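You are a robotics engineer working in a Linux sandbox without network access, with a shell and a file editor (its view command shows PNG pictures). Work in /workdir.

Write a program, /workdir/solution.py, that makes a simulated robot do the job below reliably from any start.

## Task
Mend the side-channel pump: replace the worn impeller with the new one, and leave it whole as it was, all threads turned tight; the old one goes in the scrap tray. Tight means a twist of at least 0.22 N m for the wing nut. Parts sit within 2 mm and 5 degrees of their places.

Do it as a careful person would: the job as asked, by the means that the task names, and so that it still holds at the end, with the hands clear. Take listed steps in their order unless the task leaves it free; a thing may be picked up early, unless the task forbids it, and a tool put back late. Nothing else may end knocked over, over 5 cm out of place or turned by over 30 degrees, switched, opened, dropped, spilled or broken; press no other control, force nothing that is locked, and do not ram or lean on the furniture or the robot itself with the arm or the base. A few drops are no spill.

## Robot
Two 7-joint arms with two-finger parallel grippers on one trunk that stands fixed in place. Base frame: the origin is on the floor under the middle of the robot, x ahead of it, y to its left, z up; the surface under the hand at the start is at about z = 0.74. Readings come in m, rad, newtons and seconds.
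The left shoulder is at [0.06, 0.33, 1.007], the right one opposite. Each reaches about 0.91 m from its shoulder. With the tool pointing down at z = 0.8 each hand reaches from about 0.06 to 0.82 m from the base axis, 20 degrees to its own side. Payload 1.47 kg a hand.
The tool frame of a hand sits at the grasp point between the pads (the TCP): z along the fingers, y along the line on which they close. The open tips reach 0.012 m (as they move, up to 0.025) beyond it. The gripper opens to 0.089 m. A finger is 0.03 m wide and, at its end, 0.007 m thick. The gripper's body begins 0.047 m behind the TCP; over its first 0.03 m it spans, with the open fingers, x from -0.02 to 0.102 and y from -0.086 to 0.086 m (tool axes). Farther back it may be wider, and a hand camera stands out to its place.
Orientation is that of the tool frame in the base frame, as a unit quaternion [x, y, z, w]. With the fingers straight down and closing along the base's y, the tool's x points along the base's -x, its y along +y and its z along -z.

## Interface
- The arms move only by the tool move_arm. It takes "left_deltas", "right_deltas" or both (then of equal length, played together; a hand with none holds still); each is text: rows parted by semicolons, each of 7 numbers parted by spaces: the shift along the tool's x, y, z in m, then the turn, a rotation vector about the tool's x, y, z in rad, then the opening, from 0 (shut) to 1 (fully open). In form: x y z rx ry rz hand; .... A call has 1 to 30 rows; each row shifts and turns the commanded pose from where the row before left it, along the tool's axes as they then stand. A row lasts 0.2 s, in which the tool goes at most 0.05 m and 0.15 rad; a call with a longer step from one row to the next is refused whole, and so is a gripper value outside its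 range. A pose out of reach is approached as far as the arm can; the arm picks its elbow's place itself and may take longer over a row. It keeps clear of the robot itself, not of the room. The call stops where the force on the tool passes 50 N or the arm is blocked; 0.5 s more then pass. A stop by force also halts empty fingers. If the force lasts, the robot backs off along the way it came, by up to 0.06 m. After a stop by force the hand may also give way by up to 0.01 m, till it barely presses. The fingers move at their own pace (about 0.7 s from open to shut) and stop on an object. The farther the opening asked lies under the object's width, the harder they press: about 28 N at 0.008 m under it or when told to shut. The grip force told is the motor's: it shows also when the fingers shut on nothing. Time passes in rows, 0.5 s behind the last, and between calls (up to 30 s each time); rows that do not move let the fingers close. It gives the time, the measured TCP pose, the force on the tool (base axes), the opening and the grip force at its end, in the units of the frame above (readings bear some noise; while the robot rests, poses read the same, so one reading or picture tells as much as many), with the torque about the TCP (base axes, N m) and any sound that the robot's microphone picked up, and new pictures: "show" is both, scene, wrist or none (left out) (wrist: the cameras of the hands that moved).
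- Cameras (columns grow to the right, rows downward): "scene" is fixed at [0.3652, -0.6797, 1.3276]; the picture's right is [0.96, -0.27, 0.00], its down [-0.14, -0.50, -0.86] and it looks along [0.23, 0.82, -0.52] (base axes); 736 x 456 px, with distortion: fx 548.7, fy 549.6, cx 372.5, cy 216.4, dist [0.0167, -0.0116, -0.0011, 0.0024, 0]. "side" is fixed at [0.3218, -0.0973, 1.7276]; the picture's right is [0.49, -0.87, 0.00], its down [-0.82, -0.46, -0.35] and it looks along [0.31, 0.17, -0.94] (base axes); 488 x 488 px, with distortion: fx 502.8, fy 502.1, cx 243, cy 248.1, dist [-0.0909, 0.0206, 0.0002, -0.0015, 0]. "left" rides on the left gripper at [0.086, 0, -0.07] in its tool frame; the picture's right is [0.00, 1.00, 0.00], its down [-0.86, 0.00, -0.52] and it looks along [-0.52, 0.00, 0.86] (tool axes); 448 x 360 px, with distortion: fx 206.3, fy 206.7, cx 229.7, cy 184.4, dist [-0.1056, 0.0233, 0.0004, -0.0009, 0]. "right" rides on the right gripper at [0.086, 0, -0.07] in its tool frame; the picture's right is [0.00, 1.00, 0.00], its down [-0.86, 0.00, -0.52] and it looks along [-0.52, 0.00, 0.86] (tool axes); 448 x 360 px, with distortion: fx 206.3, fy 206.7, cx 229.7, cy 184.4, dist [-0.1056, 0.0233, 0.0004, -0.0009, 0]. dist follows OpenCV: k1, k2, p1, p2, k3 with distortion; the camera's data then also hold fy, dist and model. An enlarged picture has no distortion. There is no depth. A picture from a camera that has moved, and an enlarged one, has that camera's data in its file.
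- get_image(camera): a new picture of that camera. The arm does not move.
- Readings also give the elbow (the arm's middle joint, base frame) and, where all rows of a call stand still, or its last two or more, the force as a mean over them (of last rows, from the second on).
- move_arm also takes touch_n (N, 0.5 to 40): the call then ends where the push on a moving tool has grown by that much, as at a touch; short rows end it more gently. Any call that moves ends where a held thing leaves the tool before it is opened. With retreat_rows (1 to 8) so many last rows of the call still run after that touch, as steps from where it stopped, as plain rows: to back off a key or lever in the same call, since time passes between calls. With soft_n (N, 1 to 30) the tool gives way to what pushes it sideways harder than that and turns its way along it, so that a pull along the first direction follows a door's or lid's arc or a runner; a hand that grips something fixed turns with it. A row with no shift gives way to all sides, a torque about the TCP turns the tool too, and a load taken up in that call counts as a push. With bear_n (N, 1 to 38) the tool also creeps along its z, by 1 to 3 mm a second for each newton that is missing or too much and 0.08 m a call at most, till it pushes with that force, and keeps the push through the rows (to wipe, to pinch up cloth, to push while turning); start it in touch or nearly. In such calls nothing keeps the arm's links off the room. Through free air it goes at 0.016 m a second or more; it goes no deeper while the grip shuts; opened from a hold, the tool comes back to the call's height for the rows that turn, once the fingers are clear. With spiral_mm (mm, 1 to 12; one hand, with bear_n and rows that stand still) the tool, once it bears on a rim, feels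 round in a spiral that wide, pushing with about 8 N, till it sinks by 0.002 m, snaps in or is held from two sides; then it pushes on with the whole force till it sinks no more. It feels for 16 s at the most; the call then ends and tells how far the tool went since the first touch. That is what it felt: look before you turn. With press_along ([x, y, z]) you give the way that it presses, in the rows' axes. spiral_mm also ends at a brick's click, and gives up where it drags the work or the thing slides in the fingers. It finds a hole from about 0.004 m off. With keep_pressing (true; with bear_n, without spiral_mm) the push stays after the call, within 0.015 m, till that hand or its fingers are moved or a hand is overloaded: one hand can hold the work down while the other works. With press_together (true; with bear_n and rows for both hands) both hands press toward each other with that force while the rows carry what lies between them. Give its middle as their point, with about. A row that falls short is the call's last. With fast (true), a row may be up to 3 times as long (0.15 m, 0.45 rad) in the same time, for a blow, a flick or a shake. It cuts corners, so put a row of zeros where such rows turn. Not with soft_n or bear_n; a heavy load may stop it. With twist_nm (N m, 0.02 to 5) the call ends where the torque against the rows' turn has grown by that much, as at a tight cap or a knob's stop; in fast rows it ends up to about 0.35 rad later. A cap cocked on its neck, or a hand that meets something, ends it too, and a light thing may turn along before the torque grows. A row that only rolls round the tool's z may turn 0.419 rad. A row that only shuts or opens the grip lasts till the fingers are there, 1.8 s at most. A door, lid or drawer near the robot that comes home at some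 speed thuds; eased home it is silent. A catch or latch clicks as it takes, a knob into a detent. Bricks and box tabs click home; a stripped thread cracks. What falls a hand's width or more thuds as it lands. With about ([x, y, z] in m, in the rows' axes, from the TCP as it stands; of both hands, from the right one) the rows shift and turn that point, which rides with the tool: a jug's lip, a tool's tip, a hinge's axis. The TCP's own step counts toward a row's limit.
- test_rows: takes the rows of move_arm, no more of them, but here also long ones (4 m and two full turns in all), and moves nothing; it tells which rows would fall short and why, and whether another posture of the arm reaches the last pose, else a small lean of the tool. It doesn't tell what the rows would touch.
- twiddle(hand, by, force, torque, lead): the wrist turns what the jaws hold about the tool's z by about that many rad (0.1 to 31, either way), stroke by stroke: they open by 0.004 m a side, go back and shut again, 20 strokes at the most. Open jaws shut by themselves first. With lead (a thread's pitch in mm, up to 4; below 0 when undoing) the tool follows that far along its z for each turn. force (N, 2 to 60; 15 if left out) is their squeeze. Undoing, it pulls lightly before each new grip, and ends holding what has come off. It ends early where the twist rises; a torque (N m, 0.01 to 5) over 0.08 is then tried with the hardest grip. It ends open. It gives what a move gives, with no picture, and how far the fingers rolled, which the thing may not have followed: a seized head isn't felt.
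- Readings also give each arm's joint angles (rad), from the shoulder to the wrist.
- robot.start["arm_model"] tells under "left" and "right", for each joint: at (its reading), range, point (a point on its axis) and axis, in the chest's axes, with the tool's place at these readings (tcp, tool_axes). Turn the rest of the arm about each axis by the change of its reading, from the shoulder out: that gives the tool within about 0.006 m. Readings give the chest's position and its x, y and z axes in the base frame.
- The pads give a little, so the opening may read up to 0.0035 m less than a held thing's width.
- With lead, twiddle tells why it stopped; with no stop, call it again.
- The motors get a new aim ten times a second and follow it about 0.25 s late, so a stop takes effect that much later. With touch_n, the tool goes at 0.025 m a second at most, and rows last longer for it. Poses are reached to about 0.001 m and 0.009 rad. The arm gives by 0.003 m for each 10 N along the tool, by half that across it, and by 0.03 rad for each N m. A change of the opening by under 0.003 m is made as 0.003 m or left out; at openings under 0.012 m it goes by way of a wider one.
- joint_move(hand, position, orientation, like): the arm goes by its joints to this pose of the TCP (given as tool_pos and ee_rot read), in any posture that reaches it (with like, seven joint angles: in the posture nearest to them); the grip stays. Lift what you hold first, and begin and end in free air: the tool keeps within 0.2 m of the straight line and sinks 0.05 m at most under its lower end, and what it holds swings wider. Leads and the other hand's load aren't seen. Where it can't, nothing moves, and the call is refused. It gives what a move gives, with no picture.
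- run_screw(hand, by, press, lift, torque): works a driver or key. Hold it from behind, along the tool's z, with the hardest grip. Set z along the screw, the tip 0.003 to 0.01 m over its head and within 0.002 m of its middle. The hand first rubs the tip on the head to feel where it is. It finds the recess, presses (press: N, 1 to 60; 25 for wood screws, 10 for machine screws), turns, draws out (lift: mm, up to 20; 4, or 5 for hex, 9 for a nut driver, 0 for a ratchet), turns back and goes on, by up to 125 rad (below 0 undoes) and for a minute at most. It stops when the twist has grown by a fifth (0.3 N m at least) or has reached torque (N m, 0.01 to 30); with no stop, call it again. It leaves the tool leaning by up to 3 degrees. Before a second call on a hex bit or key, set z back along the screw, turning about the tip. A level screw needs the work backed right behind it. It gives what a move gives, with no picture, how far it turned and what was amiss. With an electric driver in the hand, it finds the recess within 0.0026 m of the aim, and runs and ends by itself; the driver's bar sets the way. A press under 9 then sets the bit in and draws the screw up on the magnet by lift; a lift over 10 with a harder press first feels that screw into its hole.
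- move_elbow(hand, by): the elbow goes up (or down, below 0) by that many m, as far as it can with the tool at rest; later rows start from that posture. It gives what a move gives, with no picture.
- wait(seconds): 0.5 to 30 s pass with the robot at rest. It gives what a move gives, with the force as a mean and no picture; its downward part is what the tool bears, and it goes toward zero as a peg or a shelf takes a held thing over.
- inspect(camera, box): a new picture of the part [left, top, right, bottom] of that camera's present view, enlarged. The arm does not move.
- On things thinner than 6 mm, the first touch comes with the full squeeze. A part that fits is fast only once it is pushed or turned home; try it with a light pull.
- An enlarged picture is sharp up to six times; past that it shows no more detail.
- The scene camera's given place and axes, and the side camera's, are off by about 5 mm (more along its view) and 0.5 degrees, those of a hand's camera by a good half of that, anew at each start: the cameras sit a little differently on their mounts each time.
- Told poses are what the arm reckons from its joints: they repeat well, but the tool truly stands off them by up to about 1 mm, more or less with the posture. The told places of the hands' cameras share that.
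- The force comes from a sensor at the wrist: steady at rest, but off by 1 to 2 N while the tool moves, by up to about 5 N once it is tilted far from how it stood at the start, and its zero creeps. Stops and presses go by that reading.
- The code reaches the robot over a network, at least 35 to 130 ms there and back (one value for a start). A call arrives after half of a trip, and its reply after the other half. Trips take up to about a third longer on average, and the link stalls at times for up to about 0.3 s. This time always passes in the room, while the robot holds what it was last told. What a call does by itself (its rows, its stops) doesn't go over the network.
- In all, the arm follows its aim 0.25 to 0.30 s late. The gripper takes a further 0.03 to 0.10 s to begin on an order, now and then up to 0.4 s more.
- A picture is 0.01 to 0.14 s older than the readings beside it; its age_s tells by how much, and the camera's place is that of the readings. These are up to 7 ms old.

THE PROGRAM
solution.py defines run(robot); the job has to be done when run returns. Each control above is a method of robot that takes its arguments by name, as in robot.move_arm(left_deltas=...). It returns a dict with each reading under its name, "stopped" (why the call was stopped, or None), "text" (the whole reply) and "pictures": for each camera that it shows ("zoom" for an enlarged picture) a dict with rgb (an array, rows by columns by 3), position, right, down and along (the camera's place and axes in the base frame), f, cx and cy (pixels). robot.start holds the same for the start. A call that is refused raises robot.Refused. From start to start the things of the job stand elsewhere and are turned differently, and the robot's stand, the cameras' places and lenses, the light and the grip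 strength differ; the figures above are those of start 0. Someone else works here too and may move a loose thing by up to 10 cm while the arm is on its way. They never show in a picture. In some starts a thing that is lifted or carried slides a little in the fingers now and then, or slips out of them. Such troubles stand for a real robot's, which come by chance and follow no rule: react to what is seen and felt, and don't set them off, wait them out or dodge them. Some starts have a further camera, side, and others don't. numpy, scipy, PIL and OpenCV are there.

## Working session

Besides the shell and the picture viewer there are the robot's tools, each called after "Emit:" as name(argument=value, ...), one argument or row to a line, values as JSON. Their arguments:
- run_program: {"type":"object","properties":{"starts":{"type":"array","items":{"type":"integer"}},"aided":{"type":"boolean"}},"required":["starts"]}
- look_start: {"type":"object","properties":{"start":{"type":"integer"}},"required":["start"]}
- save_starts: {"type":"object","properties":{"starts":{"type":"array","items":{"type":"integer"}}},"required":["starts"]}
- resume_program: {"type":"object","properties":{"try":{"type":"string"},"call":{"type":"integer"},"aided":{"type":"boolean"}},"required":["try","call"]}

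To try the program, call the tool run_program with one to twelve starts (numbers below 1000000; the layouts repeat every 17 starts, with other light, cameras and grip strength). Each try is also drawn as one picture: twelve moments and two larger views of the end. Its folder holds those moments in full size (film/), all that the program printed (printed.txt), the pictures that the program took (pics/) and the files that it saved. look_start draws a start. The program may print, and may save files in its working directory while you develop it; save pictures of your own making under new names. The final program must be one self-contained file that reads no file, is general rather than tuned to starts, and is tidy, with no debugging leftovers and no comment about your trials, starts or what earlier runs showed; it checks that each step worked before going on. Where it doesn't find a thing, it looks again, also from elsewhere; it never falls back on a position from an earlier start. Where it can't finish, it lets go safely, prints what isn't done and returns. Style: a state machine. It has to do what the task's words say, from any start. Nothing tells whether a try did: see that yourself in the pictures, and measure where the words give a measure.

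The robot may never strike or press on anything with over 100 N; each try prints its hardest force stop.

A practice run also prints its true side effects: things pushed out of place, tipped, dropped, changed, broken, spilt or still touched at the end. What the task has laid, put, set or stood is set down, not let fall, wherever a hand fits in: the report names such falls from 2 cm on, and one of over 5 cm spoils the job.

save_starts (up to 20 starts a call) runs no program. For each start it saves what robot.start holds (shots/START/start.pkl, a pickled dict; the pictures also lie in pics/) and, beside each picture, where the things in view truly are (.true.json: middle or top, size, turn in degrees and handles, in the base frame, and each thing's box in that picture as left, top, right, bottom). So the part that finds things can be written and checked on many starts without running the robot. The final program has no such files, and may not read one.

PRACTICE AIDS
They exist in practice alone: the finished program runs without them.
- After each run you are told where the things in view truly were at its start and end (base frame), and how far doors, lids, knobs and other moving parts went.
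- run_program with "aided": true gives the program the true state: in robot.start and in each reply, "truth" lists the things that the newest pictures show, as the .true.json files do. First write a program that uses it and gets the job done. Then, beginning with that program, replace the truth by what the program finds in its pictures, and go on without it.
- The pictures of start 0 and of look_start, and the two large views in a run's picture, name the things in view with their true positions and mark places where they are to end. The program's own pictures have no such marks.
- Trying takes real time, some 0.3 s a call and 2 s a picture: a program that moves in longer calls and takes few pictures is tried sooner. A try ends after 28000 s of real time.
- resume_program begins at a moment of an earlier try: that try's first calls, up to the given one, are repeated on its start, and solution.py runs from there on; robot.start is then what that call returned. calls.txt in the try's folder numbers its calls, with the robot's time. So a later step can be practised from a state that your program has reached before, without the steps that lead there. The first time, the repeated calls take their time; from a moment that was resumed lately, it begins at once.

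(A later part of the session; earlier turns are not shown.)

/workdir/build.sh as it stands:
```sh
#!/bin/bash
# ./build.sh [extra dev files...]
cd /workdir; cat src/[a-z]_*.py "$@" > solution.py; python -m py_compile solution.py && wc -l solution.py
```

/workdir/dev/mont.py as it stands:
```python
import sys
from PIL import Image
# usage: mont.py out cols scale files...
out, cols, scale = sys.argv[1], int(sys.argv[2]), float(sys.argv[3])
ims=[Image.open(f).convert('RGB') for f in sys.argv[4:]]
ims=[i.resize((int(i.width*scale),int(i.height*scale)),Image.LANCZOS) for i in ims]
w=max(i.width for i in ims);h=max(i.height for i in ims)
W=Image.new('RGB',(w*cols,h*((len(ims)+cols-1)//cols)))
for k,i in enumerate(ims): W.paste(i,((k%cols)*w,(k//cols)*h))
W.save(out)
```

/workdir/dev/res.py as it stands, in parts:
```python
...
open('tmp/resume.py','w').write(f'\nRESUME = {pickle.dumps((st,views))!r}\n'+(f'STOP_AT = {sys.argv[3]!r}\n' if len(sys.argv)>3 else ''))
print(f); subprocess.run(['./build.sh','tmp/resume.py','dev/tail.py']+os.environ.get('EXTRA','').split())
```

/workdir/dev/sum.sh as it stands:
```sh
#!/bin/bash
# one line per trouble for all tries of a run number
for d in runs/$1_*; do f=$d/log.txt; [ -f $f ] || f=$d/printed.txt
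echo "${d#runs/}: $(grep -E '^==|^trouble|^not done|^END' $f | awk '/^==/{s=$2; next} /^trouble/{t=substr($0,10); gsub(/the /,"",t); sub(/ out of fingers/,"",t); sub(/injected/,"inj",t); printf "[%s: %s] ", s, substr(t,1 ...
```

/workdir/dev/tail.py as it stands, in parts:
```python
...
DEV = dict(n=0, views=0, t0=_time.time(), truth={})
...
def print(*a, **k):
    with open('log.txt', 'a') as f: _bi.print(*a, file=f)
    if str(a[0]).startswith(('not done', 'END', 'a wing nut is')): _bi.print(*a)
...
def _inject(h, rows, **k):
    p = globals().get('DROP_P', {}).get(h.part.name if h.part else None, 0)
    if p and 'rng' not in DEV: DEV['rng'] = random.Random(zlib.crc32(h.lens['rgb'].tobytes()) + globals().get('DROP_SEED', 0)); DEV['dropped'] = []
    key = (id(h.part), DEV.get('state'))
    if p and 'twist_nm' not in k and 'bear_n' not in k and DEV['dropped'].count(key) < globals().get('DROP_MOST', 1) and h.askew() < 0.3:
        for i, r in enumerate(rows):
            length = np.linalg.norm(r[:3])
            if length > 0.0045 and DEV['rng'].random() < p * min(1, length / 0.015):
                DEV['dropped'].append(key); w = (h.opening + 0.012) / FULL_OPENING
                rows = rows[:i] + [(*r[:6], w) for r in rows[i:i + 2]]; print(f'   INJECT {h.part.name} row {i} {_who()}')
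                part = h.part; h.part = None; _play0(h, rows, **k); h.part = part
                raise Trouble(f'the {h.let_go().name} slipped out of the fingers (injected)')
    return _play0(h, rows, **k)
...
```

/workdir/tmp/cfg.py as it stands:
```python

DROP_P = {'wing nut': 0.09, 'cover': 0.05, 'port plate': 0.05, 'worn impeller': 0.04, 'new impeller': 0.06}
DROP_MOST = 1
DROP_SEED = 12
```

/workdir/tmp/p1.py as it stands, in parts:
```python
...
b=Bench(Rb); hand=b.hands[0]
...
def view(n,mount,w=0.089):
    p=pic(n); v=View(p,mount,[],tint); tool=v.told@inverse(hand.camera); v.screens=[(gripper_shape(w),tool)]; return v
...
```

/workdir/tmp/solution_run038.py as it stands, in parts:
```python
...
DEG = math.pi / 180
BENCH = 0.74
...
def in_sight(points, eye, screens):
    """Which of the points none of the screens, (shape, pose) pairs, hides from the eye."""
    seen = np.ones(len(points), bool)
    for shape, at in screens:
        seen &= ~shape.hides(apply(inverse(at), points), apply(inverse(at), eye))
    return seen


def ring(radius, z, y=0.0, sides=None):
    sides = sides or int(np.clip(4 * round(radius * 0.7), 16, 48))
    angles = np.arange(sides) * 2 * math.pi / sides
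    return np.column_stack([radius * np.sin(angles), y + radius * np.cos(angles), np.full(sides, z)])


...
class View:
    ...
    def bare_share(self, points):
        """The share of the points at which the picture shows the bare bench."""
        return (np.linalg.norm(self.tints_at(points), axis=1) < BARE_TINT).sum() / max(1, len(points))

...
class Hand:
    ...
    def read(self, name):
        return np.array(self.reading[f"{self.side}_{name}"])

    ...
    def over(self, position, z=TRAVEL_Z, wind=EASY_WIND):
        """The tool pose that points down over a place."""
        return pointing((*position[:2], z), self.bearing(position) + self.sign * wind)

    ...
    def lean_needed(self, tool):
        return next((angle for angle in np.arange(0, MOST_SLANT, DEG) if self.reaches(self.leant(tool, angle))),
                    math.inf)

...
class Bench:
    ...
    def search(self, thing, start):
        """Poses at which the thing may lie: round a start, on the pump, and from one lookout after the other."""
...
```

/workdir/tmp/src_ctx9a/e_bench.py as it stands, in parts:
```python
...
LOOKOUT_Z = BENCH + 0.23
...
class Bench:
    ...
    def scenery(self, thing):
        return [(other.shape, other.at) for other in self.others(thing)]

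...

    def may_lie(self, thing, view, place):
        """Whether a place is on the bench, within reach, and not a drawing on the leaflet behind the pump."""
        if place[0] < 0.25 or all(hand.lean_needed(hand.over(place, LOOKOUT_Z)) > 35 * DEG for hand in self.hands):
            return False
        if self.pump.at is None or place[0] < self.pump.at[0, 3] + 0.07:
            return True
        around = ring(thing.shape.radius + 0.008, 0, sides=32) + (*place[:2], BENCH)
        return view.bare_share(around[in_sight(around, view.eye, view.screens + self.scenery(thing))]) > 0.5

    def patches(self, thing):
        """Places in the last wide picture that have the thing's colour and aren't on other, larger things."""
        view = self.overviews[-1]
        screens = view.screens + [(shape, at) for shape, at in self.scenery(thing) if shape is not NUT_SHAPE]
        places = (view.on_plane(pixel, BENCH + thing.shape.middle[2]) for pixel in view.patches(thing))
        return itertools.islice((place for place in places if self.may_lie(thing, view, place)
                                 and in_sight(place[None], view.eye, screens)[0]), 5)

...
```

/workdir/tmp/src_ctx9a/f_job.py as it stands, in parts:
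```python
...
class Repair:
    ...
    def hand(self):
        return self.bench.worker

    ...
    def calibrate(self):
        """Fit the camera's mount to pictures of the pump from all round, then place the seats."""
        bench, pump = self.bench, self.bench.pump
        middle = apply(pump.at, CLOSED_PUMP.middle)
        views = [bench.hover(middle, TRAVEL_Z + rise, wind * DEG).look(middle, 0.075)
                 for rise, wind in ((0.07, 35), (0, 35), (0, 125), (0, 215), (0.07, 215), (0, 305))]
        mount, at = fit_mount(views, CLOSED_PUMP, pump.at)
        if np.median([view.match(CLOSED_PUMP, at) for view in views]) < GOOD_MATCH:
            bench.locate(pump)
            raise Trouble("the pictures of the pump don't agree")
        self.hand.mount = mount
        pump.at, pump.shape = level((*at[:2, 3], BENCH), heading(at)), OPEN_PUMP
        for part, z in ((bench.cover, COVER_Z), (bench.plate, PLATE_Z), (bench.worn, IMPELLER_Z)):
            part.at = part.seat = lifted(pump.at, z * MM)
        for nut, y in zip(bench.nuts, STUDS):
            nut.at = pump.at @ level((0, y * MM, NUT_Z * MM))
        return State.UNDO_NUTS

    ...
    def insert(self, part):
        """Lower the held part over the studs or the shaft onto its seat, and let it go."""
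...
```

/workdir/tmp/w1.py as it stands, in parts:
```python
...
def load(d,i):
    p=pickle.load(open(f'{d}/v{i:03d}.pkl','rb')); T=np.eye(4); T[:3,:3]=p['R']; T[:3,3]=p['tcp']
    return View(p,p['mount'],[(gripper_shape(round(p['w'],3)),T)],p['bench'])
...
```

View /workdir/tmp/m.png

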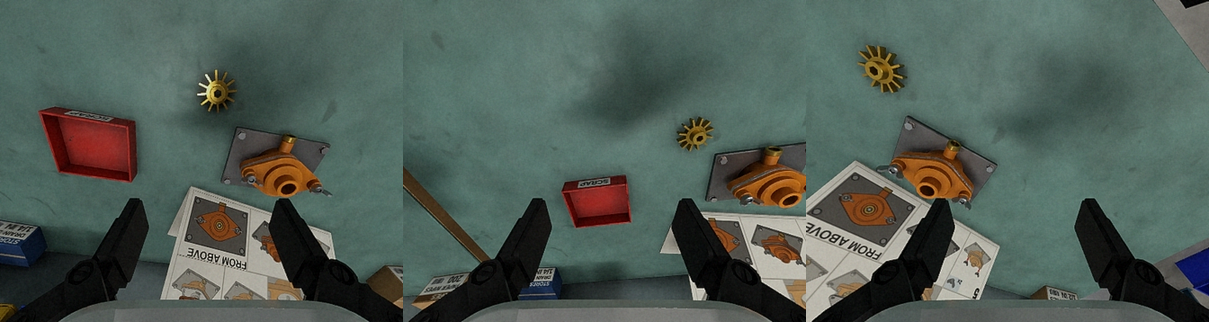

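```bash
cd /workdir && python - <<'EOF'
p='src/e_bench.py'; s=open(p).read()
old=s[s.index('    def may_lie('):s.index('    def patches(self, thing):')]
new='''    def may_lie(self, thing, view, place):
        """Whether a place is on the bench, within reach, and not a drawing on the leaflet. Behind
        the pump, bare bench has to show round the place, or to have shown in it before.
        """
        if place[0] < 0.25 or all(hand.lean_needed(hand.over(place, LOOKOUT_Z)) > 35 * DEG for hand in self.hands):
            return False
        behind = 0.0 if self.pump.at is None else place[0] - self.pump.at[0, 3]
        within, around = (ring(radius, 0, sides=32) + (*place[:2], BENCH)
                          for radius in (0.008, thing.shape.radius + 0.008))
        return (behind < 0.07
                or (behind < 0.15 and any(earlier.bare_share(within) > 0.5 for earlier in self.overviews))
                or view.bare_share(around[in_sight(around, view.eye, view.screens + self.scenery(thing))]) > 0.5)

'''
s=s.replace(old,new); open(p,'w').write(s)
p='src/f_job.py'; s=open(p).read()
s=s.replace('''        self.hand.mount = mount
''','''        self.hand.mount = mount
        bench.overviews += views
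''')
open(p,'w').write(s)
EOF
./build.sh; cat > tmp/p3.py <<'EOF'
import sys; sys.path.insert(0,'tmp')
from p1 import *
b.overviews+=[view(n,np.zeros(6)) for n in (6,13,16)]+[view(n,mount) for n in (23,27,31,36,39,44)]+[view(259,mount)]
print('patches',[p*1e3 for p in b.patches(b.plate)])
for th in (b.cover,b.worn,b.nuts[0]): print(th.name,[p*1e3 for p in b.patches(th)])
v=view(277,mount); print(b.may_lie(b.plate,v,np.array([.703,.241,.747])), b.may_lie(b.plate,v,np.array([.78,.241,.747])))
EOF
python tmp/p3.py
```

```text
1694 solution.py
patches [array([483.6, 351. , 749.2]), array([736.4, 233.4, 749.2])]
cover [array([601.9, 425.3, 759. ])]
worn impeller [array([ 519.1, -475.6,  754. ]), array([623.5, 386.3, 754. ])]
wing nut [array([479.2, 252.9, 750.4]), array([494.4, 340.6, 750.4]), array([812.8, 489.1, 750.4]), array([ 584.2, -200.4,  750.4]), array([575.4, -30.3, 750.4])]
True False
```

```bash
cd /workdir && python - <<'EOF'
import cv2,zlib,numpy as np
im=np.ascontiguousarray(cv2.imread('runs/038_start710/pics/000_left.png')[...,::-1]); crc=zlib.crc32(im.tobytes())
open('tmp/cfg.py','w').write(f'''

DROP_P = {{'wing nut': 0.09, 'cover': 0.06, 'port plate': 0.06, 'worn impeller': 0.04, 'new impeller': 0.06}}
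DROP_MOST = 1
DROP_SEED = 13
NO_DROP = [{crc}]
''')
s=open('dev/tail.py').read()
if 'NO_DROP' not in s:
    s=s.replace("    if p and 'rng' not in DEV:","    if p and zlib.crc32(h.robot.start['pictures']['left']['rgb'].tobytes()) in globals().get('NO_DROP', ()): p = 0\n    if p and 'rng' not in DEV:")
    open('dev/tail.py','w').write(s)
EOF
./build.sh tmp/cfg.py dev/tail.py
```

```text
1822 solution.py
```

Emit:
run_program(
  starts=[710,801,802,803,804,805,806,807,808,809,810,811],
  aided=true,
)

```text
start 710: the program ran to its end; ended at 683 s after 395 calls; force stops 0; side effects: none; picture: runs/039_start710/film.png
truly, at the start (base frame, m): new impeller middle [0.504, 0.106, 0.754], turned 136.0 degrees; port plate middle [0.62, 0.25, 0.793], turned -90.0 degrees; pump cover middle [0.62, 0.25, 0.808], turned -90.0 degrees; wing nut middle [0.62, 0.312, 0.818], turned -90.0 degrees; wing nut middle [0.62, 0.188, 0.818], turned -90.0 degrees; worn impeller middle [0.62, 0.25, 0.784], turned -90.0 degrees; scrap tray top [0.64, -0.1, 0.744], turned 90.0 degrees; scrap tray middle [0.64, -0.1, 0.757], turned -90.0 degrees
truly, at the end (base frame, m): new impeller middle [0.62, 0.25, 0.784], turned 150.0 degrees; port plate middle [0.62, 0.25, 0.793], turned -90.0 degrees; pump cover middle [0.621, 0.25, 0.808], turned -90.0 degrees; wing nut middle [0.62, 0.312, 0.818], turned 171.0 degrees; wing nut middle [0.62, 0.188, 0.818], turned -27.0 degrees; worn impeller middle [0.638, -0.102, 0.758], turned -136.0 degrees; scrap tray top [0.64, -0.1, 0.744], turned 90.0 degrees; leaflet middle [0.849, 0.275, 0.873], turned -103.0 degrees; scrap tray middle [0.64, -0.1, 0.757], turned -90.0 degrees
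a wing nut is tight at 0.52 N m
a wing nut is tight at 0.42 N m
END 395 682.5 real 1481

start 801: the program ran to its end; ended at 805 s after 461 calls; force stops 0; side effects: none; picture: runs/039_start801/film.png
truly, at the start (base frame, m): new impeller middle [0.723, 0.115, 0.754], turned -70.0 degrees; port plate middle [0.62, 0.15, 0.793], turned -90.0 degrees; pump cover middle [0.62, 0.15, 0.808], turned -90.0 degrees; wing nut middle [0.62, 0.212, 0.818], turned -90.0 degrees; wing nut middle [0.62, 0.088, 0.818], turned -90.0 degrees; worn impeller middle [0.62, 0.15, 0.784], turned -90.0 degrees; scrap tray top [0.64, -0.2, 0.744], turned 90.0 degrees; scrap tray middle [0.64, -0.2, 0.757], turned -90.0 degrees
truly, at the end (base frame, m): new impeller middle [0.62, 0.15, 0.784], turned -89.0 degrees; port plate middle [0.62, 0.15, 0.793], turned -90.0 degrees; pump cover middle [0.62, 0.15, 0.808], turned -90.0 degrees; wing nut middle [0.62, 0.212, 0.818], turned 164.0 degrees; wing nut middle [0.62, 0.088, 0.818], turned -39.0 degrees; worn impeller middle [0.637, -0.2, 0.758], turned -142.0 degrees; scrap tray top [0.64, -0.2, 0.744], turned 90.0 degrees; scrap tray middle [0.64, -0.2, 0.757], turned -90.0 degrees; carton of drain cocks middle [0.975, -0.47, 0.77], turned -95.0 degrees
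a wing nut is tight at 0.57 N m
a wing nut is tight at 0.43 N m
END 461 805.3 real 1683

start 802: the program ran to its end; ended at 340 s after 177 calls; force stops 0; side effects: none; picture: runs/039_start802/film.png
truly, at the start (base frame, m): new impeller middle [0.446, -0.013, 0.754], turned 156.0 degrees; port plate middle [0.62, 0.15, 0.793], turned -90.0 degrees; pump cover middle [0.62, 0.15, 0.808], turned -90.0 degrees; wing nut middle [0.62, 0.212, 0.818], turned -90.0 degrees; wing nut middle [0.62, 0.088, 0.818], turned -90.0 degrees; worn impeller middle [0.62, 0.15, 0.784], turned -90.0 degrees; scrap tray top [0.64, -0.2, 0.744], turned 90.0 degrees; scrap tray middle [0.64, -0.2, 0.757], turned -90.0 degrees
truly, at the end (base frame, m): new impeller middle [0.446, -0.013, 0.754], turned 156.0 degrees; port plate middle [0.62, 0.15, 0.793], turned -90.0 degrees; pump cover middle [0.62, 0.15, 0.808], turned -90.0 degrees; wing nut middle [0.481, 0.18, 0.75], turned 160.0 degrees; wing nut middle [0.495, 0.244, 0.75], turned -7.0 degrees; worn impeller middle [0.62, 0.15, 0.784], turned -90.0 degrees; scrap tray top [0.64, -0.2, 0.744], turned 90.0 degrees; scrap tray middle [0.64, -0.2, 0.757], turned -90.0 degrees; leaflet middle [0.845, 0.164, 0.873], turned -91.0 degrees; carton of drain cocks middle [0.975, -0.47, 0.77], turned -95.0 degrees
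not done: take the cover off; take the port plate off; put the worn impeller in the scrap tray; put the new impeller on the shaft; put the port plate back; put the cover back; screw the wing nuts on; tighten the wing nuts
END 177 339.8 real 743

start 803: the program ran to its end; ended at 1168 s after 538 calls; force stops 0; side effects: none; picture: runs/039_start803/film.png
truly, at the start (base frame, m): new impeller middle [0.639, 0.12, 0.754], turned -59.0 degrees; port plate middle [0.72, 0.25, 0.793], turned -90.0 degrees; pump cover middle [0.72, 0.25, 0.808], turned -90.0 degrees; wing nut middle [0.72, 0.312, 0.818], turned -90.0 degrees; wing nut middle [0.72, 0.188, 0.818], turned -90.0 degrees; worn impeller middle [0.72, 0.25, 0.784], turned -90.0 degrees; scrap tray top [0.74, -0.1, 0.744], turned 90.0 degrees
truly, at the end (base frame, m): new impeller middle [0.72, 0.25, 0.784], turned -30.0 degrees; port plate middle [0.72, 0.25, 0.793], turned -90.0 degrees; pump cover middle [0.721, 0.25, 0.808], turned -90.0 degrees; wing nut middle [0.72, 0.312, 0.818], turned -10.0 degrees; wing nut middle [0.72, 0.188, 0.818], turned -25.0 degrees; worn impeller middle [0.75, -0.094, 0.758], turned -136.0 degrees; scrap tray top [0.74, -0.1, 0.744], turned 90.0 degrees
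a wing nut is tight at 0.60 N m
a wing nut is tight at 0.58 N m
END 538 1168.1 real 2391

start 804: the program ran to its end; ended at 1041 s after 542 calls; force stops 0; side effects: ch worn was dropped, not set down; picture: runs/039_start804/film.png
truly, at the start (base frame, m): new impeller middle [0.647, -0.033, 0.754], turned -164.0 degrees; port plate middle [0.62, 0.15, 0.793], turned -90.0 degrees; pump cover middle [0.62, 0.15, 0.808], turned -90.0 degrees; wing nut middle [0.62, 0.212, 0.818], turned -90.0 degrees; wing nut middle [0.62, 0.088, 0.818], turned -90.0 degrees; worn impeller middle [0.62, 0.15, 0.784], turned -90.0 degrees; scrap tray top [0.64, -0.2, 0.744], turned 90.0 degrees; scrap tray middle [0.64, -0.2, 0.757], turned -90.0 degrees
truly, at the end (base frame, m): new impeller middle [0.62, 0.15, 0.784], turned -150.0 degrees; port plate middle [0.62, 0.15, 0.793], turned -90.0 degrees; pump cover middle [0.62, 0.15, 0.808], turned -90.0 degrees; wing nut middle [0.62, 0.212, 0.818], turned -18.0 degrees; wing nut middle [0.62, 0.088, 0.818], turned 142.0 degrees; worn impeller middle [0.641, -0.191, 0.758], turned -119.0 degrees; scrap tray top [0.64, -0.2, 0.744], turned 90.0 degrees; scrap tray middle [0.64, -0.2, 0.757], turned -90.0 degrees; carton of drain cocks middle [0.975, -0.47, 0.77], turned -95.0 degrees
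a wing nut is tight at 0.52 N m
a wing nut is tight at 0.42 N m
END 542 1041.3 real 2104

start 805: the program ran to its end; ended at 970 s after 557 calls; force stops 0; side effects: none; picture: runs/039_start805/film.png
truly, at the start (base frame, m): new impeller middle [0.627, -0.02, 0.754], turned 73.0 degrees; port plate middle [0.67, 0.15, 0.793], turned -90.0 degrees; pump cover middle [0.67, 0.15, 0.808], turned -90.0 degrees; wing nut middle [0.67, 0.212, 0.818], turned -90.0 degrees; wing nut middle [0.67, 0.088, 0.818], turned -90.0 degrees; worn impeller middle [0.67, 0.15, 0.784], turned -90.0 degrees; scrap tray top [0.69, -0.2, 0.744], turned 90.0 degrees; scrap tray middle [0.69, -0.2, 0.757], turned -90.0 degrees
truly, at the end (base frame, m): new impeller middle [0.67, 0.15, 0.784], turned 150.0 degrees; port plate middle [0.67, 0.149, 0.793], turned -91.0 degrees; pump cover middle [0.671, 0.15, 0.808], turned -90.0 degrees; wing nut middle [0.67, 0.212, 0.818], turned -20.0 degrees; wing nut middle [0.67, 0.088, 0.818], turned -39.0 degrees; worn impeller middle [0.69, -0.199, 0.758], turned 174.0 degrees; scrap tray top [0.69, -0.2, 0.744], turned 90.0 degrees; leaflet middle [0.849, 0.259, 0.873], turned -90.0 degrees; scrap tray middle [0.69, -0.2, 0.757], turned -90.0 degrees
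a wing nut is tight at 0.49 N m
a wing nut is tight at 0.44 N m
END 557 970.1 real 1861

start 806: the program ran to its end; ended at 729 s after 414 calls; force stops 0; side effects: none; picture: runs/039_start806/film.png
truly, at the start (base frame, m): new impeller middle [0.675, -0.002, 0.754], turned 115.0 degrees; port plate middle [0.62, 0.15, 0.793], turned -90.0 degrees; pump cover middle [0.62, 0.15, 0.808], turned -90.0 degrees; wing nut middle [0.62, 0.212, 0.818], turned -90.0 degrees; wing nut middle [0.62, 0.088, 0.818], turned -90.0 degrees; worn impeller middle [0.62, 0.15, 0.784], turned -90.0 degrees; scrap tray top [0.64, -0.2, 0.744], turned 90.0 degrees; scrap tray middle [0.64, -0.2, 0.757], turned -90.0 degrees
truly, at the end (base frame, m): new impeller middle [0.62, 0.15, 0.784], turned 90.0 degrees; port plate middle [0.62, 0.15, 0.793], turned -90.0 degrees; pump cover middle [0.62, 0.151, 0.808], turned -90.0 degrees; wing nut middle [0.62, 0.212, 0.818], turned -24.0 degrees; wing nut middle [0.62, 0.088, 0.818], turned -36.0 degrees; worn impeller middle [0.639, -0.197, 0.758], turned -142.0 degrees; scrap tray top [0.64, -0.2, 0.744], turned 90.0 degrees; scrap tray middle [0.64, -0.2, 0.757], turned -90.0 degrees; carton of drain cocks middle [0.975, -0.47, 0.77], turned -95.0 degrees
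a wing nut is tight at 0.50 N m
a wing nut is tight at 0.57 N m
END 414 729.2 real 1485

start 807: the program ran to its end; ended at 915 s after 538 calls; force stops 0; side effects: none; picture: runs/039_start807/film.png
truly, at the start (base frame, m): new impeller middle [0.569, -0.047, 0.754], turned 81.0 degrees; port plate middle [0.62, 0.15, 0.793], turned -90.0 degrees; pump cover middle [0.62, 0.15, 0.808], turned -90.0 degrees; wing nut middle [0.62, 0.212, 0.818], turned -90.0 degrees; wing nut middle [0.62, 0.088, 0.818], turned -90.0 degrees; worn impeller middle [0.62, 0.15, 0.784], turned -90.0 degrees; scrap tray top [0.64, -0.2, 0.744], turned 90.0 degrees; scrap tray middle [0.64, -0.2, 0.757], turned -90.0 degrees
truly, at the end (base frame, m): new impeller middle [0.62, 0.15, 0.784], turned 89.0 degrees; port plate middle [0.621, 0.151, 0.793], turned -90.0 degrees; pump cover middle [0.62, 0.15, 0.808], turned -90.0 degrees; wing nut middle [0.62, 0.212, 0.818], turned 159.0 degrees; wing nut middle [0.62, 0.088, 0.818], turned -39.0 degrees; worn impeller middle [0.638, -0.205, 0.758], turned -133.0 degrees; scrap tray top [0.64, -0.2, 0.744], turned 90.0 degrees; scrap tray middle [0.64, -0.2, 0.757], turned -90.0 degrees; carton of drain cocks middle [0.975, -0.47, 0.77], turned -95.0 degrees
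a wing nut is tight at 0.48 N m
a wing nut is tight at 0.56 N m
END 538 914.7 real 1821

start 808: the program ran to its end; ended at 832 s after 480 calls; force stops 0; side effects: none; picture: runs/039_start808/film.png
truly, at the start (base frame, m): new impeller middle [0.691, -0.038, 0.754], turned 90.0 degrees; port plate middle [0.62, 0.1, 0.793], turned -90.0 degrees; pump cover middle [0.62, 0.1, 0.808], turned -90.0 degrees; wing nut middle [0.62, 0.162, 0.818], turned -90.0 degrees; wing nut middle [0.62, 0.038, 0.818], turned -90.0 degrees; worn impeller middle [0.62, 0.1, 0.784], turned -90.0 degrees; scrap tray top [0.64, -0.25, 0.744], turned 90.0 degrees; scrap tray middle [0.64, -0.25, 0.757], turned -90.0 degrees
truly, at the end (base frame, m): new impeller middle [0.62, 0.1, 0.784], turned 89.0 degrees; port plate middle [0.62, 0.101, 0.793], turned -90.0 degrees; pump cover middle [0.62, 0.101, 0.808], turned -90.0 degrees; wing nut middle [0.62, 0.162, 0.818], turned -23.0 degrees; wing nut middle [0.62, 0.038, 0.818], turned -43.0 degrees; worn impeller middle [0.64, -0.247, 0.758], turned -150.0 degrees; scrap tray top [0.64, -0.25, 0.744], turned 90.0 degrees; scrap tray middle [0.64, -0.25, 0.757], turned -90.0 degrees; carton of drain cocks middle [0.975, -0.52, 0.77], turned -95.0 degrees
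a wing nut is tight at 0.58 N m
a wing nut is tight at 0.46 N m
END 480 832.1 real 1624

start 809: the program ran to its end; ended at 852 s after 475 calls; force stops 0; side effects: none; picture: runs/039_start809/film.png
truly, at the start (base frame, m): new impeller middle [0.603, -0.005, 0.754], turned -163.0 degrees; port plate middle [0.62, 0.15, 0.793], turned -90.0 degrees; pump cover middle [0.62, 0.15, 0.808], turned -90.0 degrees; wing nut middle [0.62, 0.212, 0.818], turned -90.0 degrees; wing nut middle [0.62, 0.088, 0.818], turned -90.0 degrees; worn impeller middle [0.62, 0.15, 0.784], turned -90.0 degrees; scrap tray top [0.64, -0.2, 0.744], turned 90.0 degrees; scrap tray middle [0.64, -0.2, 0.757], turned -90.0 degrees
truly, at the end (base frame, m): new impeller middle [0.62, 0.15, 0.784], turned -149.0 degrees; port plate middle [0.621, 0.15, 0.793], turned -90.0 degrees; pump cover middle [0.621, 0.15, 0.808], turned -90.0 degrees; wing nut middle [0.62, 0.212, 0.818], turned 154.0 degrees; wing nut middle [0.62, 0.088, 0.818], turned 140.0 degrees; worn impeller middle [0.639, -0.199, 0.758], turned -130.0 degrees; scrap tray top [0.64, -0.2, 0.744], turned 90.0 degrees; scrap tray middle [0.64, -0.2, 0.757], turned -90.0 degrees; carton of drain cocks middle [0.975, -0.47, 0.77], turned -95.0 degrees
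a wing nut is tight at 0.57 N m
a wing nut is tight at 0.44 N m
END 475 852.1 real 1658

start 810: the program ran to its end; ended at 800 s after 468 calls; force stops 0; side effects: none; picture: runs/039_start810/film.png
truly, at the start (base frame, m): new impeller middle [0.619, 0.237, 0.754], turned -33.0 degrees; port plate middle [0.67, 0.1, 0.793], turned -90.0 degrees; pump cover middle [0.67, 0.1, 0.808], turned -90.0 degrees; wing nut middle [0.67, 0.162, 0.818], turned -90.0 degrees; wing nut middle [0.67, 0.038, 0.818], turned -90.0 degrees; worn impeller middle [0.67, 0.1, 0.784], turned -90.0 degrees; scrap tray top [0.69, -0.25, 0.744], turned 90.0 degrees
truly, at the end (base frame, m): new impeller middle [0.67, 0.1, 0.784], turned -30.0 degrees; port plate middle [0.67, 0.099, 0.793], turned -90.0 degrees; pump cover middle [0.67, 0.099, 0.808], turned -90.0 degrees; wing nut middle [0.67, 0.162, 0.818], turned -21.0 degrees; wing nut middle [0.67, 0.038, 0.818], turned 138.0 degrees; worn impeller middle [0.691, -0.248, 0.758], turned -121.0 degrees; scrap tray top [0.69, -0.25, 0.744], turned 90.0 degrees; scrap tray middle [0.69, -0.25, 0.757], turned -90.0 degrees
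a wing nut is tight at 0.46 N m
a wing nut is tight at 0.45 N m
END 468 799.8 real 1568

start 811: the program ran to its end; ended at 839 s after 483 calls; force stops 0; side effects: none; picture: runs/039_start811/film.png
truly, at the start (base frame, m): new impeller middle [0.648, 0.023, 0.754], turned -74.0 degrees; port plate middle [0.62, 0.15, 0.793], turned -90.0 degrees; pump cover middle [0.62, 0.15, 0.808], turned -90.0 degrees; wing nut middle [0.62, 0.212, 0.818], turned -90.0 degrees; wing nut middle [0.62, 0.088, 0.818], turned -90.0 degrees; worn impeller middle [0.62, 0.15, 0.784], turned -90.0 degrees; scrap tray top [0.64, -0.2, 0.744], turned 90.0 degrees
truly, at the end (base frame, m): new impeller middle [0.62, 0.15, 0.784], turned -30.0 degrees; port plate middle [0.62, 0.15, 0.793], turned -90.0 degrees; pump cover middle [0.62, 0.15, 0.808], turned -90.0 degrees; wing nut middle [0.62, 0.212, 0.818], turned 149.0 degrees; wing nut middle [0.62, 0.088, 0.818], turned -38.0 degrees; worn impeller middle [0.641, -0.198, 0.758], turned -133.0 degrees; scrap tray top [0.64, -0.2, 0.744], turned 90.0 degrees; leaflet middle [0.832, 0.26, 0.873], turned -88.0 degrees; scrap tray middle [0.64, -0.2, 0.757], turned -90.0 degrees; carton of drain cocks middle [0.975, -0.47, 0.77], turned -95.0 degrees
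a wing nut is tight at 0.63 N m
a wing nut is tight at 0.46 N m
END 483 838.7 real 1667
```

```bash
cd /workdir; dev/sum.sh 039 | cut -c1-420; grep -n -A28 '== lift_cover' runs/039_start802/log.txt | head -60 | cut -c1-200
```

```text
039_start710: [lift_cover: cover slipped] [fit_new: new impeller slipped] END 395 682.5 real 1481 
039_start801: [undo_nuts: wing nut slipped (inj)] [lift_cover: cover slipped (inj)] [scrap_worn: worn impeller slipped (inj)] [run_nuts_on: wing nut slipped (inj)] [run_nuts_on: wing nut slipped (inj)] END 461 805.3 real 1683 
039_start802: [undo_nuts: wing nut slipped (inj)] [undo_nuts: wing nut slipped (inj)] [lift_cover: left arm fell short of its aim] [lift_cover: left arm fell short of its aim] [lift_cover: left arm fell short of its aim] [lift_cover: left arm fell short of its aim] [lift_cover: left arm fell short of its aim] [lift_cover: left arm fell short of its aim] [lift_cover: left arm fell short of its aim] [lift_cover: left a
039_start803: [undo_nuts: wing nut slipped (inj)] [undo_nuts: fingers didn't close on wing nut] [undo_nuts: wing nut slipped] [fit_new: new impeller slipped (inj)] [run_nuts_on: wing nut slipped (inj)] END 538 1168.1 real 2391 
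039_start804: [undo_nuts: wing nut slipped (inj)] [lift_cover: cover slipped (inj)] [lift_cover: fingers met something on their way to cover] [scrap_worn: worn impeller slipped (inj)] [fit_new: new impeller slipped (inj)] [fit_plate: fingers didn't close on port plate] [fit_cover: cover slipped (inj)] [run_nuts_on: wing nut slipped (inj)] [run_nuts_on: wing nut slipped (inj)] END 542 1041.3 real 2104 
039_start805: [undo_nuts: wing nut slipped (inj)] [lift_cover: cover slipped (inj)] [lift_plate: port plate slipped (inj)] [lift_plate: port plate slipped] [scrap_worn: worn impeller slipped (inj)] [scrap_worn: worn impeller slipped] [fit_new: new impeller slipped] [fit_new: new impeller slipped (inj)] [fit_new: new impeller slipped] [fit_plate: port plate slipped (inj)] [fit_cover: cover slipped (inj)] [run_nuts_on:
039_start806: [undo_nuts: wing nut slipped (inj)] [undo_nuts: wing nut slipped (inj)] [lift_cover: cover slipped (inj)] [scrap_worn: worn impeller slipped (inj)] [run_nuts_on: wing nut slipped (inj)] END 414 729.2 real 1485 
039_start807: [undo_nuts: wing nut slipped (inj)] [undo_nuts: a wing nut doesn't turn freely] [undo_nuts: wing nut slipped (inj)] [lift_cover: cover slipped (inj)] [lift_plate: port plate slipped (inj)] [scrap_worn: worn impeller slipped (inj)] [scrap_worn: worn impeller slipped] [fit_plate: stopped in row 5 (left hand): held thing left tool; commande] [fit_cover: cover slipped (inj)] [run_nuts_on: wing nut slipped (
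039_start808: [undo_nuts: wing nut slipped (inj)] [scrap_worn: worn impeller slipped (inj)] [fit_new: new impeller slipped (inj)] [fit_plate: fingers didn't close on port plate] [fit_cover: cover slipped (inj)] [run_nuts_on: wing nut slipped (inj)] [run_nuts_on: wing nut slipped (inj)] END 480 832.1 real 1624 
039_start809: [undo_nuts: wing nut slipped] [undo_nuts: wing nut slipped (inj)] [undo_nuts: wing nut slipped (inj)] [lift_cover: cover slipped (inj)] [scrap_worn: worn impeller slipped (inj)] [fit_plate: port plate slipped] [fit_plate: port plate slipped (inj)] [run_nuts_on: wing nut slipped (inj)] END 475 852.1 real 1658 
039_start810: [undo_nuts: wing nut slipped (inj)] [undo_nuts: wing nut slipped (inj)] [lift_plate: port plate slipped (inj)] [fit_plate: port plate slipped (inj)] [fit_plate: fingers didn't close on port plate] [run_nuts_on: wing nut slipped (inj)] END 468 799.8 real 1568 
039_start811: [undo_nuts: wing nut slipped (inj)] [lift_cover: cover slipped (inj)] [lift_plate: port plate slipped (inj)] [scrap_worn: fingers didn't close on worn impeller] [scrap_worn: worn impeller slipped (inj)] [fit_new: new impeller slipped (inj)] END 483 838.7 real 1667 
187:== lift_cover call 163 t=323.8 real 717
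188-    #164 325.2 l travel<hover n3 p[485.4 192.  876.8] u88.4 l35.2 F[-0.6 -0.1  0.1] Tz0.05 w58.8 e1 j[ 0.5  0.8 -0.7] 
189-      ! 165 move_arm ['left hand out of reach, approached as far as the arm can: row 9 (row 9: joint 6 at its end (1 is at the shoulder); short by 0.006 m and 0.052 rad)']
190-    #165 327.6 l travel<hover n11 p[590.4 159.5 902.1] u46.7 l7.9 F[-0.6  0.  -0.2] Tz0.0 w88.9 e13 j[ 0.4  1.2 -0.8] 
191-trouble: the left arm fell short of its aim
192:== lift_cover call 165 t=327.6 real 723
193-      ! 166 move_arm ['left hand out of reach, approached as far as the arm can: row 1 (row 1: joint 6 at its end (1 is at the shoulder); short by 0.01 m and 0.07 rad)']
194-    #166 328.5 l travel<hover n3 p[591.2 158.9 902.2] u46.1 l7.4 F[-0.9 -0.8  0.4] Tz0.0 w88.9 e17 j[ 0.4  1.2 -0.8] 
195-trouble: the left arm fell short of its aim
196:== lift_cover call 166 t=328.5 real 724
197-      ! 167 move_arm ['left hand out of reach, approached as far as the arm can: row 1 (row 1: joint 6 at its end (1 is at the shoulder); short by 0.009 m and 0.052 rad)']
198-    #167 329.3 l travel<hover n3 p[592.8 159.4 902.6] u45.5 l7.1 F[-0.8 -0.1  0.1] Tz0.02 w88.9 e20 j[ 0.4  1.2 -0.8] 
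199-trouble: the left arm fell short of its aim
200:== lift_cover call 167 t=329.3 real 726
201-      ! 168 move_arm ['left hand out of reach, approached as far as the arm can: row 1 (row 1: joint 6 at its end (1 is at the shoulder); short by 0.009 m and 0.07 rad)']
202-    #168 330.2 l travel<hover n3 p[593.2 160.1 903.9] u44.8 l6.4 F[-0.5  0.   0.1] Tz0.0 w88.9 e18 j[ 0.4  1.2 -0.8] 
203-trouble: the left arm fell short of its aim
204:== lift_cover call 168 t=330.2 real 727
205-      ! 169 move_arm ['left hand out of reach, approached as far as the arm can: row 1 (row 1: joint 6 at its end (1 is at the shoulder); short by 0.014 m and 0.105 rad)']
206-    #169 331.0 l travel<hover n2 p[593.1 159.2 904.3] u44.3 l6.5 F[-0.8 -0.5  0.5] Tz0.01 w88.9 e15 j[ 0.4  1.2 -0.8] 
207-trouble: the left arm fell short of its aim
208:== lift_cover call 169 t=331.0 real 728
209-      ! 170 move_arm ['left hand out of reach, approached as far as the arm can: row 1 (row 1: joint 6 at its end (1 is at the shoulder); short by 0.014 m and 0.087 rad)']
210-    #170 331.8 l travel<hover n2 p[594.1 159.8 904.1] u44.2 l6.2 F[-0.5 -0.1  0.1] Tz0.01 w88.9 e13 j[ 0.4  1.2 -0.8] 
211-trouble: the left arm fell short of its aim
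212:== lift_cover call 170 t=331.8 real 730
213-      ! 171 move_arm ['left hand out of reach, approached as far as the arm can: row 1 (row 1: joint 6 at its end (1 is at the shoulder); short by 0.014 m and 0.087 rad)']
214-    #171 332.7 l travel<hover n2 p[594.3 159.5 904.6] u43.7 l6.1 F[-0.6  0.1  0.2] Tz0.01 w88.9 e15 j[ 0.4  1.2 -0.8] 
215-trouble: the left arm fell short of its aim
216:== lift_cover call 171 t=332.7 real 731
217-      ! 172 move_arm ['left hand out of reach, approached as far as the arm can: row 1 (row 1: joint 6 at its end (1 is at the shoulder); short by 0.013 m and 0.087 rad)']
218-    #172 333.7 l travel<hover n2 p[594.7 159.2 905.1] u43.8 l5.8 F[-0.8 -0.1  0.2] Tz0.01 w88.9 e15 j[ 0.4  1.2 -0.8] 
219-trouble: the left arm fell short of its aim
220:== lift_cover call 172 t=333.7 real 733
221-      ! 173 move_arm ['left hand out of reach, approached as far as the arm can: row 1 (row 1: joint 6 at its end (1 is at the shoulder); short by 0.013 m and 0.087 rad)']
222-    #173 334.5 l travel<hover n2 p[595.3 159.9 906. ] u43.8 l5.9 F[-0.7 -0.1  0. ] Tz0.01 w88.9 e15 j[ 0.4  1.2 -0.8] 
223-trouble: the left arm fell short of its aim
224:== lift_cover call 173 t=334.5 real 734
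225-      ! 174 move_arm ['left hand out of reach, approached as far as the arm can: row 1 (row 1: joint 6 at its end (1 is at the shoulder); short by 0.013 m and 0.087 rad)']
226-    #174 335.3 l travel<hover n2 p[595.8 159.7 905.4] u43.4 l5.7 F[-0.6  0.   0.1] Tz0.0 w88.9 e13 j[ 0.4  1.2 -0.8] 
227-trouble: the left arm fell short of its aim
228:== lift_cover call 174 t=335.3 real 736
229-      ! 175 move_arm ['left hand out of reach, approached as far as the arm can: row 1 (row 1: joint 6 at its end (1 is at the shoulder); short by 0.012 m and 0.087 rad)']
230-    #175 336.1 l travel<hover n2 p[596.5 159.6 906.8] u43.1 l5.5 F[-0.4 -0.3 -0.1] Tz0.0 w88.9 e7 j[ 0.4  1.2 -0.9] 
231-trouble: the left arm fell short of its aim
232:== lift_cover call 175 t=336.1 real 737
233-      ! 176 move_arm ['left hand out of reach, approached as far as the arm can: row 1 (row 1: joint 6 at its end (1 is at the shoulder); short by 0.012 m and 0.087 rad)']
234-    #176 337.0 l travel<hover n2 p[597.6 159.9 907. ] u42.9 l5.4 F[-0.4  0.1 -0.2] Tz-0.01 w88.9 e11 j[ 0.4  1.2 -0.9] 
235-trouble: the left arm fell short of its aim
236-    #177 339.8 l travel<rest n8 p[578.3 479.8 969.1] u43.0 l0.3 F[-0.6 -0.2  0. ] Tz0.01 w88.9 e0 j[-0.2  1.1 -0.6] 
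237-not done: take the cover off; take the port plate off; put the worn impeller in the scrap tray; put the new impeller on the shaft; put the port plate back; put the cover back; screw the wing nuts 
238-END 177 339.8 real 743
```

```bash
cd /workdir && sed -n 148,187p runs/039_start802/log.txt | cut -c1-200; python dev/mont.py tmp/m.png 2 0.8 $(ls runs/039_start802/film/* | tail -4)
```

```text
== undo_nuts call 130 t=241.9 real 536
    #131 243.6 l travel<hover n5 p[526.7 170.7 877.7] u324.8 l0.3 F[-0.5 -0.3  0.2] Tz0.0 w88.9 e41 j[ 1.   0.2 -0.7] 
   view 18 #133 left close_views<sight j[ 1.    0.24 -0.7   2.08  0.2   0.89  2.38]
     recog v18 wing nut [554.5 161.7 741.5] y82.2 t6.2 = 0.22 (m 0.22)
   SIGHT wing nut False [([0.574, 0.192, 0.76], -107.0, 0), ([0.495, 0.244, 0.75], -7.0, 0)]
    #134 249.5 l travel<hover n3 p[526.6 170.9 970.5] u325.2 l0.3 F[-0.2 -0.1  0.1] Tz-0.02 w88.9 e17 j[ 1.   0.1 -0.7] 
   view 19 #136 left overlook<search j[ 1.02  0.1  -0.72  1.94  0.07  1.13  2.48]
   view 20 #137 left spots<search j[ 1.02  0.1  -0.72  1.94  0.07  1.13  2.48]
     recog v20 wing nut [494.2 244.8 757.8] y-6.7 t177.3 = 0.56 (m 0.56)
    #138 257.7 l travel<hover n3 p[494.8 244.  876. ] u324.7 l0.4 F[-0.4 -0.1 -0.2] Tz0.0 w88.9 e10 j[ 0.9  0.1 -0.8] 
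   view 21 #140 left close_views<sight j[ 0.95  0.05 -0.76  2.28  0.05  0.83  2.48]
     recog v21 wing nut [494.  245.9 752.2] y174.7 t179.4 = 0.44 (m 0.44)
   SIGHT wing nut False [([0.574, 0.192, 0.76], -107.0, 0), ([0.495, 0.244, 0.75], -7.0, 0)]
    #141 266.0 l travel<hover n13 p[494.5 244.  876.7] u35.0 l0.4 F[-0.2  0.  -0.3] Tz0.0 w88.9 e5 j[ 0.7  0.  -0.5] 
    #142 267.3 l travel<hover n4 p[621.1 151.3 920.2] u35.4 l0.3 F[-0.5  0.2 -0.2] Tz-0.01 w88.9 e32 j[ 0.6  0.5 -0.4] 
   view 22 #144 left spots<search j[ 0.6   0.46 -0.36  1.59  0.17  1.12 -2.63]
     recog v22 wing nut [573.9 192.  751.8] y-107.5 t0.4 = 0.60 (m 0.60)
    #145 285.3 l travel<hover n2 p[574.1 192.3 876.4] u34.9 l0.4 F[-0.1  0.1 -0.3] Tz0.0 w88.9 e29 j[ 0.6  0.3 -0.4] 
   view 23 #147 left close_views<sight j[ 0.61  0.32 -0.37  1.93  0.14  0.91 -2.63]
     recog v23 wing nut [573.5 192.6 751. ] y-106.9 t0.2 = 0.71 (m 0.71)
    #148 289.9 l travel<hover n13 p[574.7 192.9 876.6] u324.9 l0.5 F[-0.3  0.1  0.1] Tz0.0 w88.9 e150 j[ 1.3  0.7 -1.2] 
    #149 290.7 l travel<hover n1 p[573.2 191.6 877. ] u324.8 l0.4 F[-0.7  0.   0. ] Tz0.01 w88.9 e147 j[ 1.3  0.7 -1.2] 
      * 150 move_elbow left [ 0.81  0.36 -0.61  1.91  0.26  0.95  2.35]
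      ! 150 move_elbow ['left hand out of reach, approached as far as the arm can: row 1']
   view 24 #152 left close_views<sight j[ 0.81  0.36 -0.61  1.92  0.26  0.95  2.35]
   SIGHT wing nut True [573.8 192.8 750.2] y-107.0 t0.5 mid [573.9 192.8 760.6] low 750.1 [([0.574, 0.192, 0.76], -107.0, 0), ([0.495, 0.244, 0.75], -7.0, 0)]
   GRIP wing nut left w39 pitch 35 det 4.0 play 10 slant 35 wind 178 lean 0 gap -0.9
    #153 299.6 l travel<take n7 p[573.1 191.5 877.5] u177.4 l0.5 F[-0.5 -0.1  0.2] Tz0.0 w48.6 e15 j[ 0.4  0.3 -0.2] 
    #154 301.4 l travel<take n5 p[500.9 214.  877.2] u177.6 l34.6 F[-0.2 -0.4  0.2] Tz0.05 w48.6 e5 j[ 0.5 -0.1 -0.2] 
    #155 307.3 l take<put_aside n24 p[563.5 197.6 784.1] u177.7 l34.7 F[-0.3  1.8  0.4] Tz0.03 w48.6 e31 j[ 0.6  0.4 -0.5] STOP
    #156 308.8 l set_jaws<take n1 p[562.3 196.2 783.7] u177.8 l34.7 F[-0.73  0.24  0.55] Tz0.0 w38.8 e31 j[ 0.6  0.4 -0.5] 
    #157 312.8 l lift_off<take n17 p[516.4 210.1 853.7] u177.7 l34.7 F[-0.6 -0.1 -0.1] Tz0.02 w38.8 e2 j[ 0.6  0.1 -0.5] 
    #158 314.8 l travel<set_down n1 p[516.4 210.5 876.9] u177.7 l34.4 F[-0.6 -0.3  0.1] Tz0.03 w38.8 e44 j[ 1.3  0.2 -1.3] 
    #159 316.8 l travel<set_down n7 p[516.8 210.  877.2] u88.6 l34.4 F[-0.4  0.1  0. ] Tz-0.01 w38.8 e15 j[ 1.   0.1 -0.9] 
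    #160 318.8 l travel<set_down n7 p[483.1 192.  877.3] u88.3 l34.8 F[-0.3 -0.2  0.4] Tz0.03 w38.8 e5 j[ 0.5  0.8 -0.8] 
    #161 320.2 l set_down<park n4 p[484.2 190.5 814.1] u88.6 l34.9 F[-0.6 -0.1  0.2] Tz0.04 w38.8 e0 j[ 0.4  0.9 -0.7] 
    #162 322.9 l set_down<park n10 p[485.  192.  773.3] u88.4 l34.9 F[-0.6  0.2  0.7] Tz0.03 w38.8 e5 j[ 0.4  1.  -0.7] STOP
    #163 323.8 l set_jaws<release n1 p[485.  192.  773.3] u88.3 l35.2 F[-0.52 -0.1   0.23] Tz0.05 w58.8 e7 j[ 0.4  1.  -0.6] 
done: take the wing nuts off
== lift_cover call 163 t=323.8 real 717
```

View /workdir/tmp/m.png

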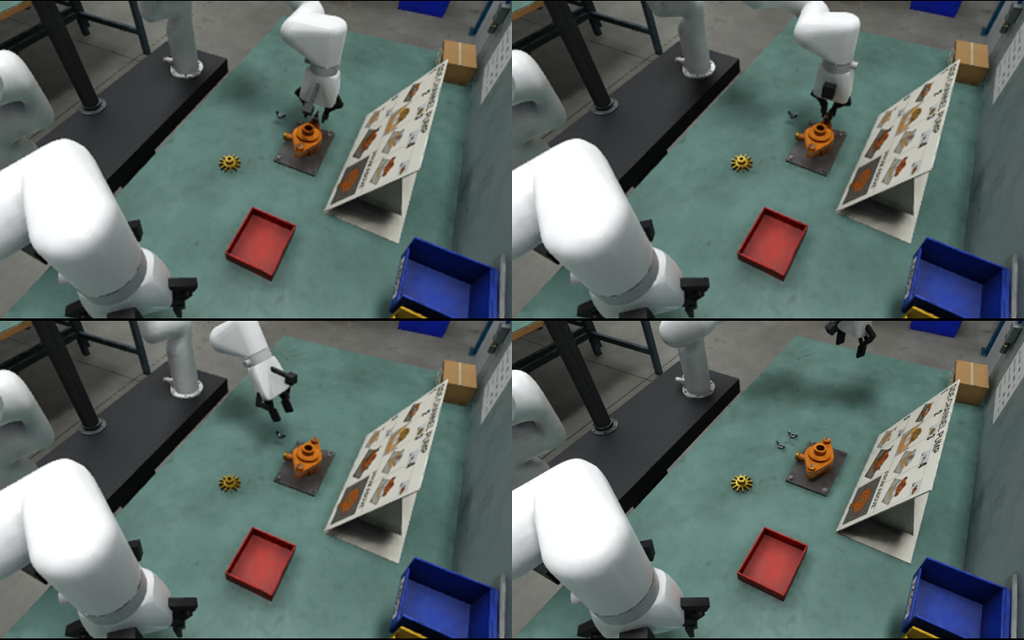

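```bash
cd /workdir && python - <<'EOF'
import pickle,glob,re,numpy as np
s=pickle.load(open('shots/0/start.pkl','rb'))
m=s['arm_model']['left']
print([ (np.round(j['range'],2).tolist()) for j in m['joints']] if 'joints' in m else m)
n=0; odd=[]
J=[]
for f in glob.glob('runs/0[23]*/log.txt'):
    for l in open(f):
        m=re.search(r'view (\d+) #(\d+) (left|right).* j\[(.*)\]',l) 
        if m:
            j=np.array(m.group(4).split(),float)
            if len(j)==7:
                J.append(j)
                if abs(j[4])>0.9 or j[5]<0.3: odd.append((f.split('/')[1],m.group(2),m.group(3),j.tolist()))
J=np.array(J); print(len(J),J.min(0),J.max(0)); print(len(odd)); [print(o) for o in odd[:12]]
EOF
grep -l 'fell short' runs/0[23]*/log.txt | tr '\n' ' '; grep -c 'out of reach' runs/039*/log.txt | tr '\n' ' '; ls runs/039_start802/state* | tail -16 | head -4; cat dev/res.py
```

```text
{'at': [1.17112, -0.37734, -0.76812, 2.01376, -0.26389, 1.41407, -2.65534], 'range': [[-3.05433, 3.05433], [-2.02458, 2.05949], [-3.05433, 3.05433], [-0.05236, 3.15905], [-3.05433, 3.05433], [-1.65806, 3.10669], [-3.05433, 3.05433]], 'point': [[0.06, 0.33, 0.0], [0.06, 0.33, 0.0], [0.018, 0.4294, 0.2724], [0.0652, 0.4113, 0.2863], [0.3847, 0.2668, 0.3057], [0.3847, 0.2668, 0.3057], [0.4519, 0.2318, 0.2085]], 'axis': [[0.0, 0.0, -1.0], [0.9212, 0.3892, 0.0], [0.1434, -0.3394, -0.9297], [0.4112, 0.8749, -0.256], [-0.8748, 0.4577, 0.1591], [0.4638, 0.8859, 0.0016], [0.002, -0.0029, 1.0]], 'slides': [False, False, False, False, False, False, False], 'tcp': [0.4516, 0.2323, 0.0587], 'tool_axes': [[-1.0, -0.0039, 0.002], [-0.0039, 1.0, 0.0029], [-0.002, 0.0029, -1.0]]}
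5264 [-2.38 -1.34 -2.28  0.7  -0.84  0.8  -2.87] [2.33 1.15 2.65 3.12 0.77 1.49 2.84]
0
runs/030_start502/log.txt runs/039_start802/log.txt runs/039_start710/log.txt:2 runs/039_start801/log.txt:1 runs/039_start802/log.txt:14 runs/039_start803/log.txt:4 runs/039_start804/log.txt:3 runs/039_start805/log.txt:2 runs/039_start806/log.txt:0 runs/039_start807/log.txt:1 runs/039_start808/log.txt:0 runs/039_start809/log.txt:1 runs/039_start810/log.txt:2 runs/039_start811/log.txt:1 runs/039_start802/state_0038_undo_nuts.pkl
runs/039_start802/state_0074_undo_nuts.pkl
runs/039_start802/state_0091_undo_nuts.pkl
runs/039_start802/state_0130_undo_nuts.pkl
# python dev/res.py runs/NNN_startS CALL [stop_state] -> builds solution.py resuming from that snapshot
import sys,glob,pickle,os,subprocess
d,n=sys.argv[1],int(sys.argv[2])
f=sorted(glob.glob(f'{d}/state_{n:04d}_*.pkl'),key=os.path.getmtime)[-1]; st=pickle.load(open(f,'rb'))
ids=st['overviews'] if st['overviews'] and isinstance(st['overviews'][0],int) else [1]
views={i:pickle.load(open(f'{d}/v{i:03d}.pkl','rb')) for i in ids}
open('tmp/resume.py','w').write(f'\nRESUME = {pickle.dumps((st,views))!r}\n'+(f'STOP_AT = {sys.argv[3]!r}\n' if len(sys.argv)>3 else ''))
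print(f); subprocess.run(['./build.sh','tmp/resume.py','dev/tail.py']+os.environ.get('EXTRA','').split())
```

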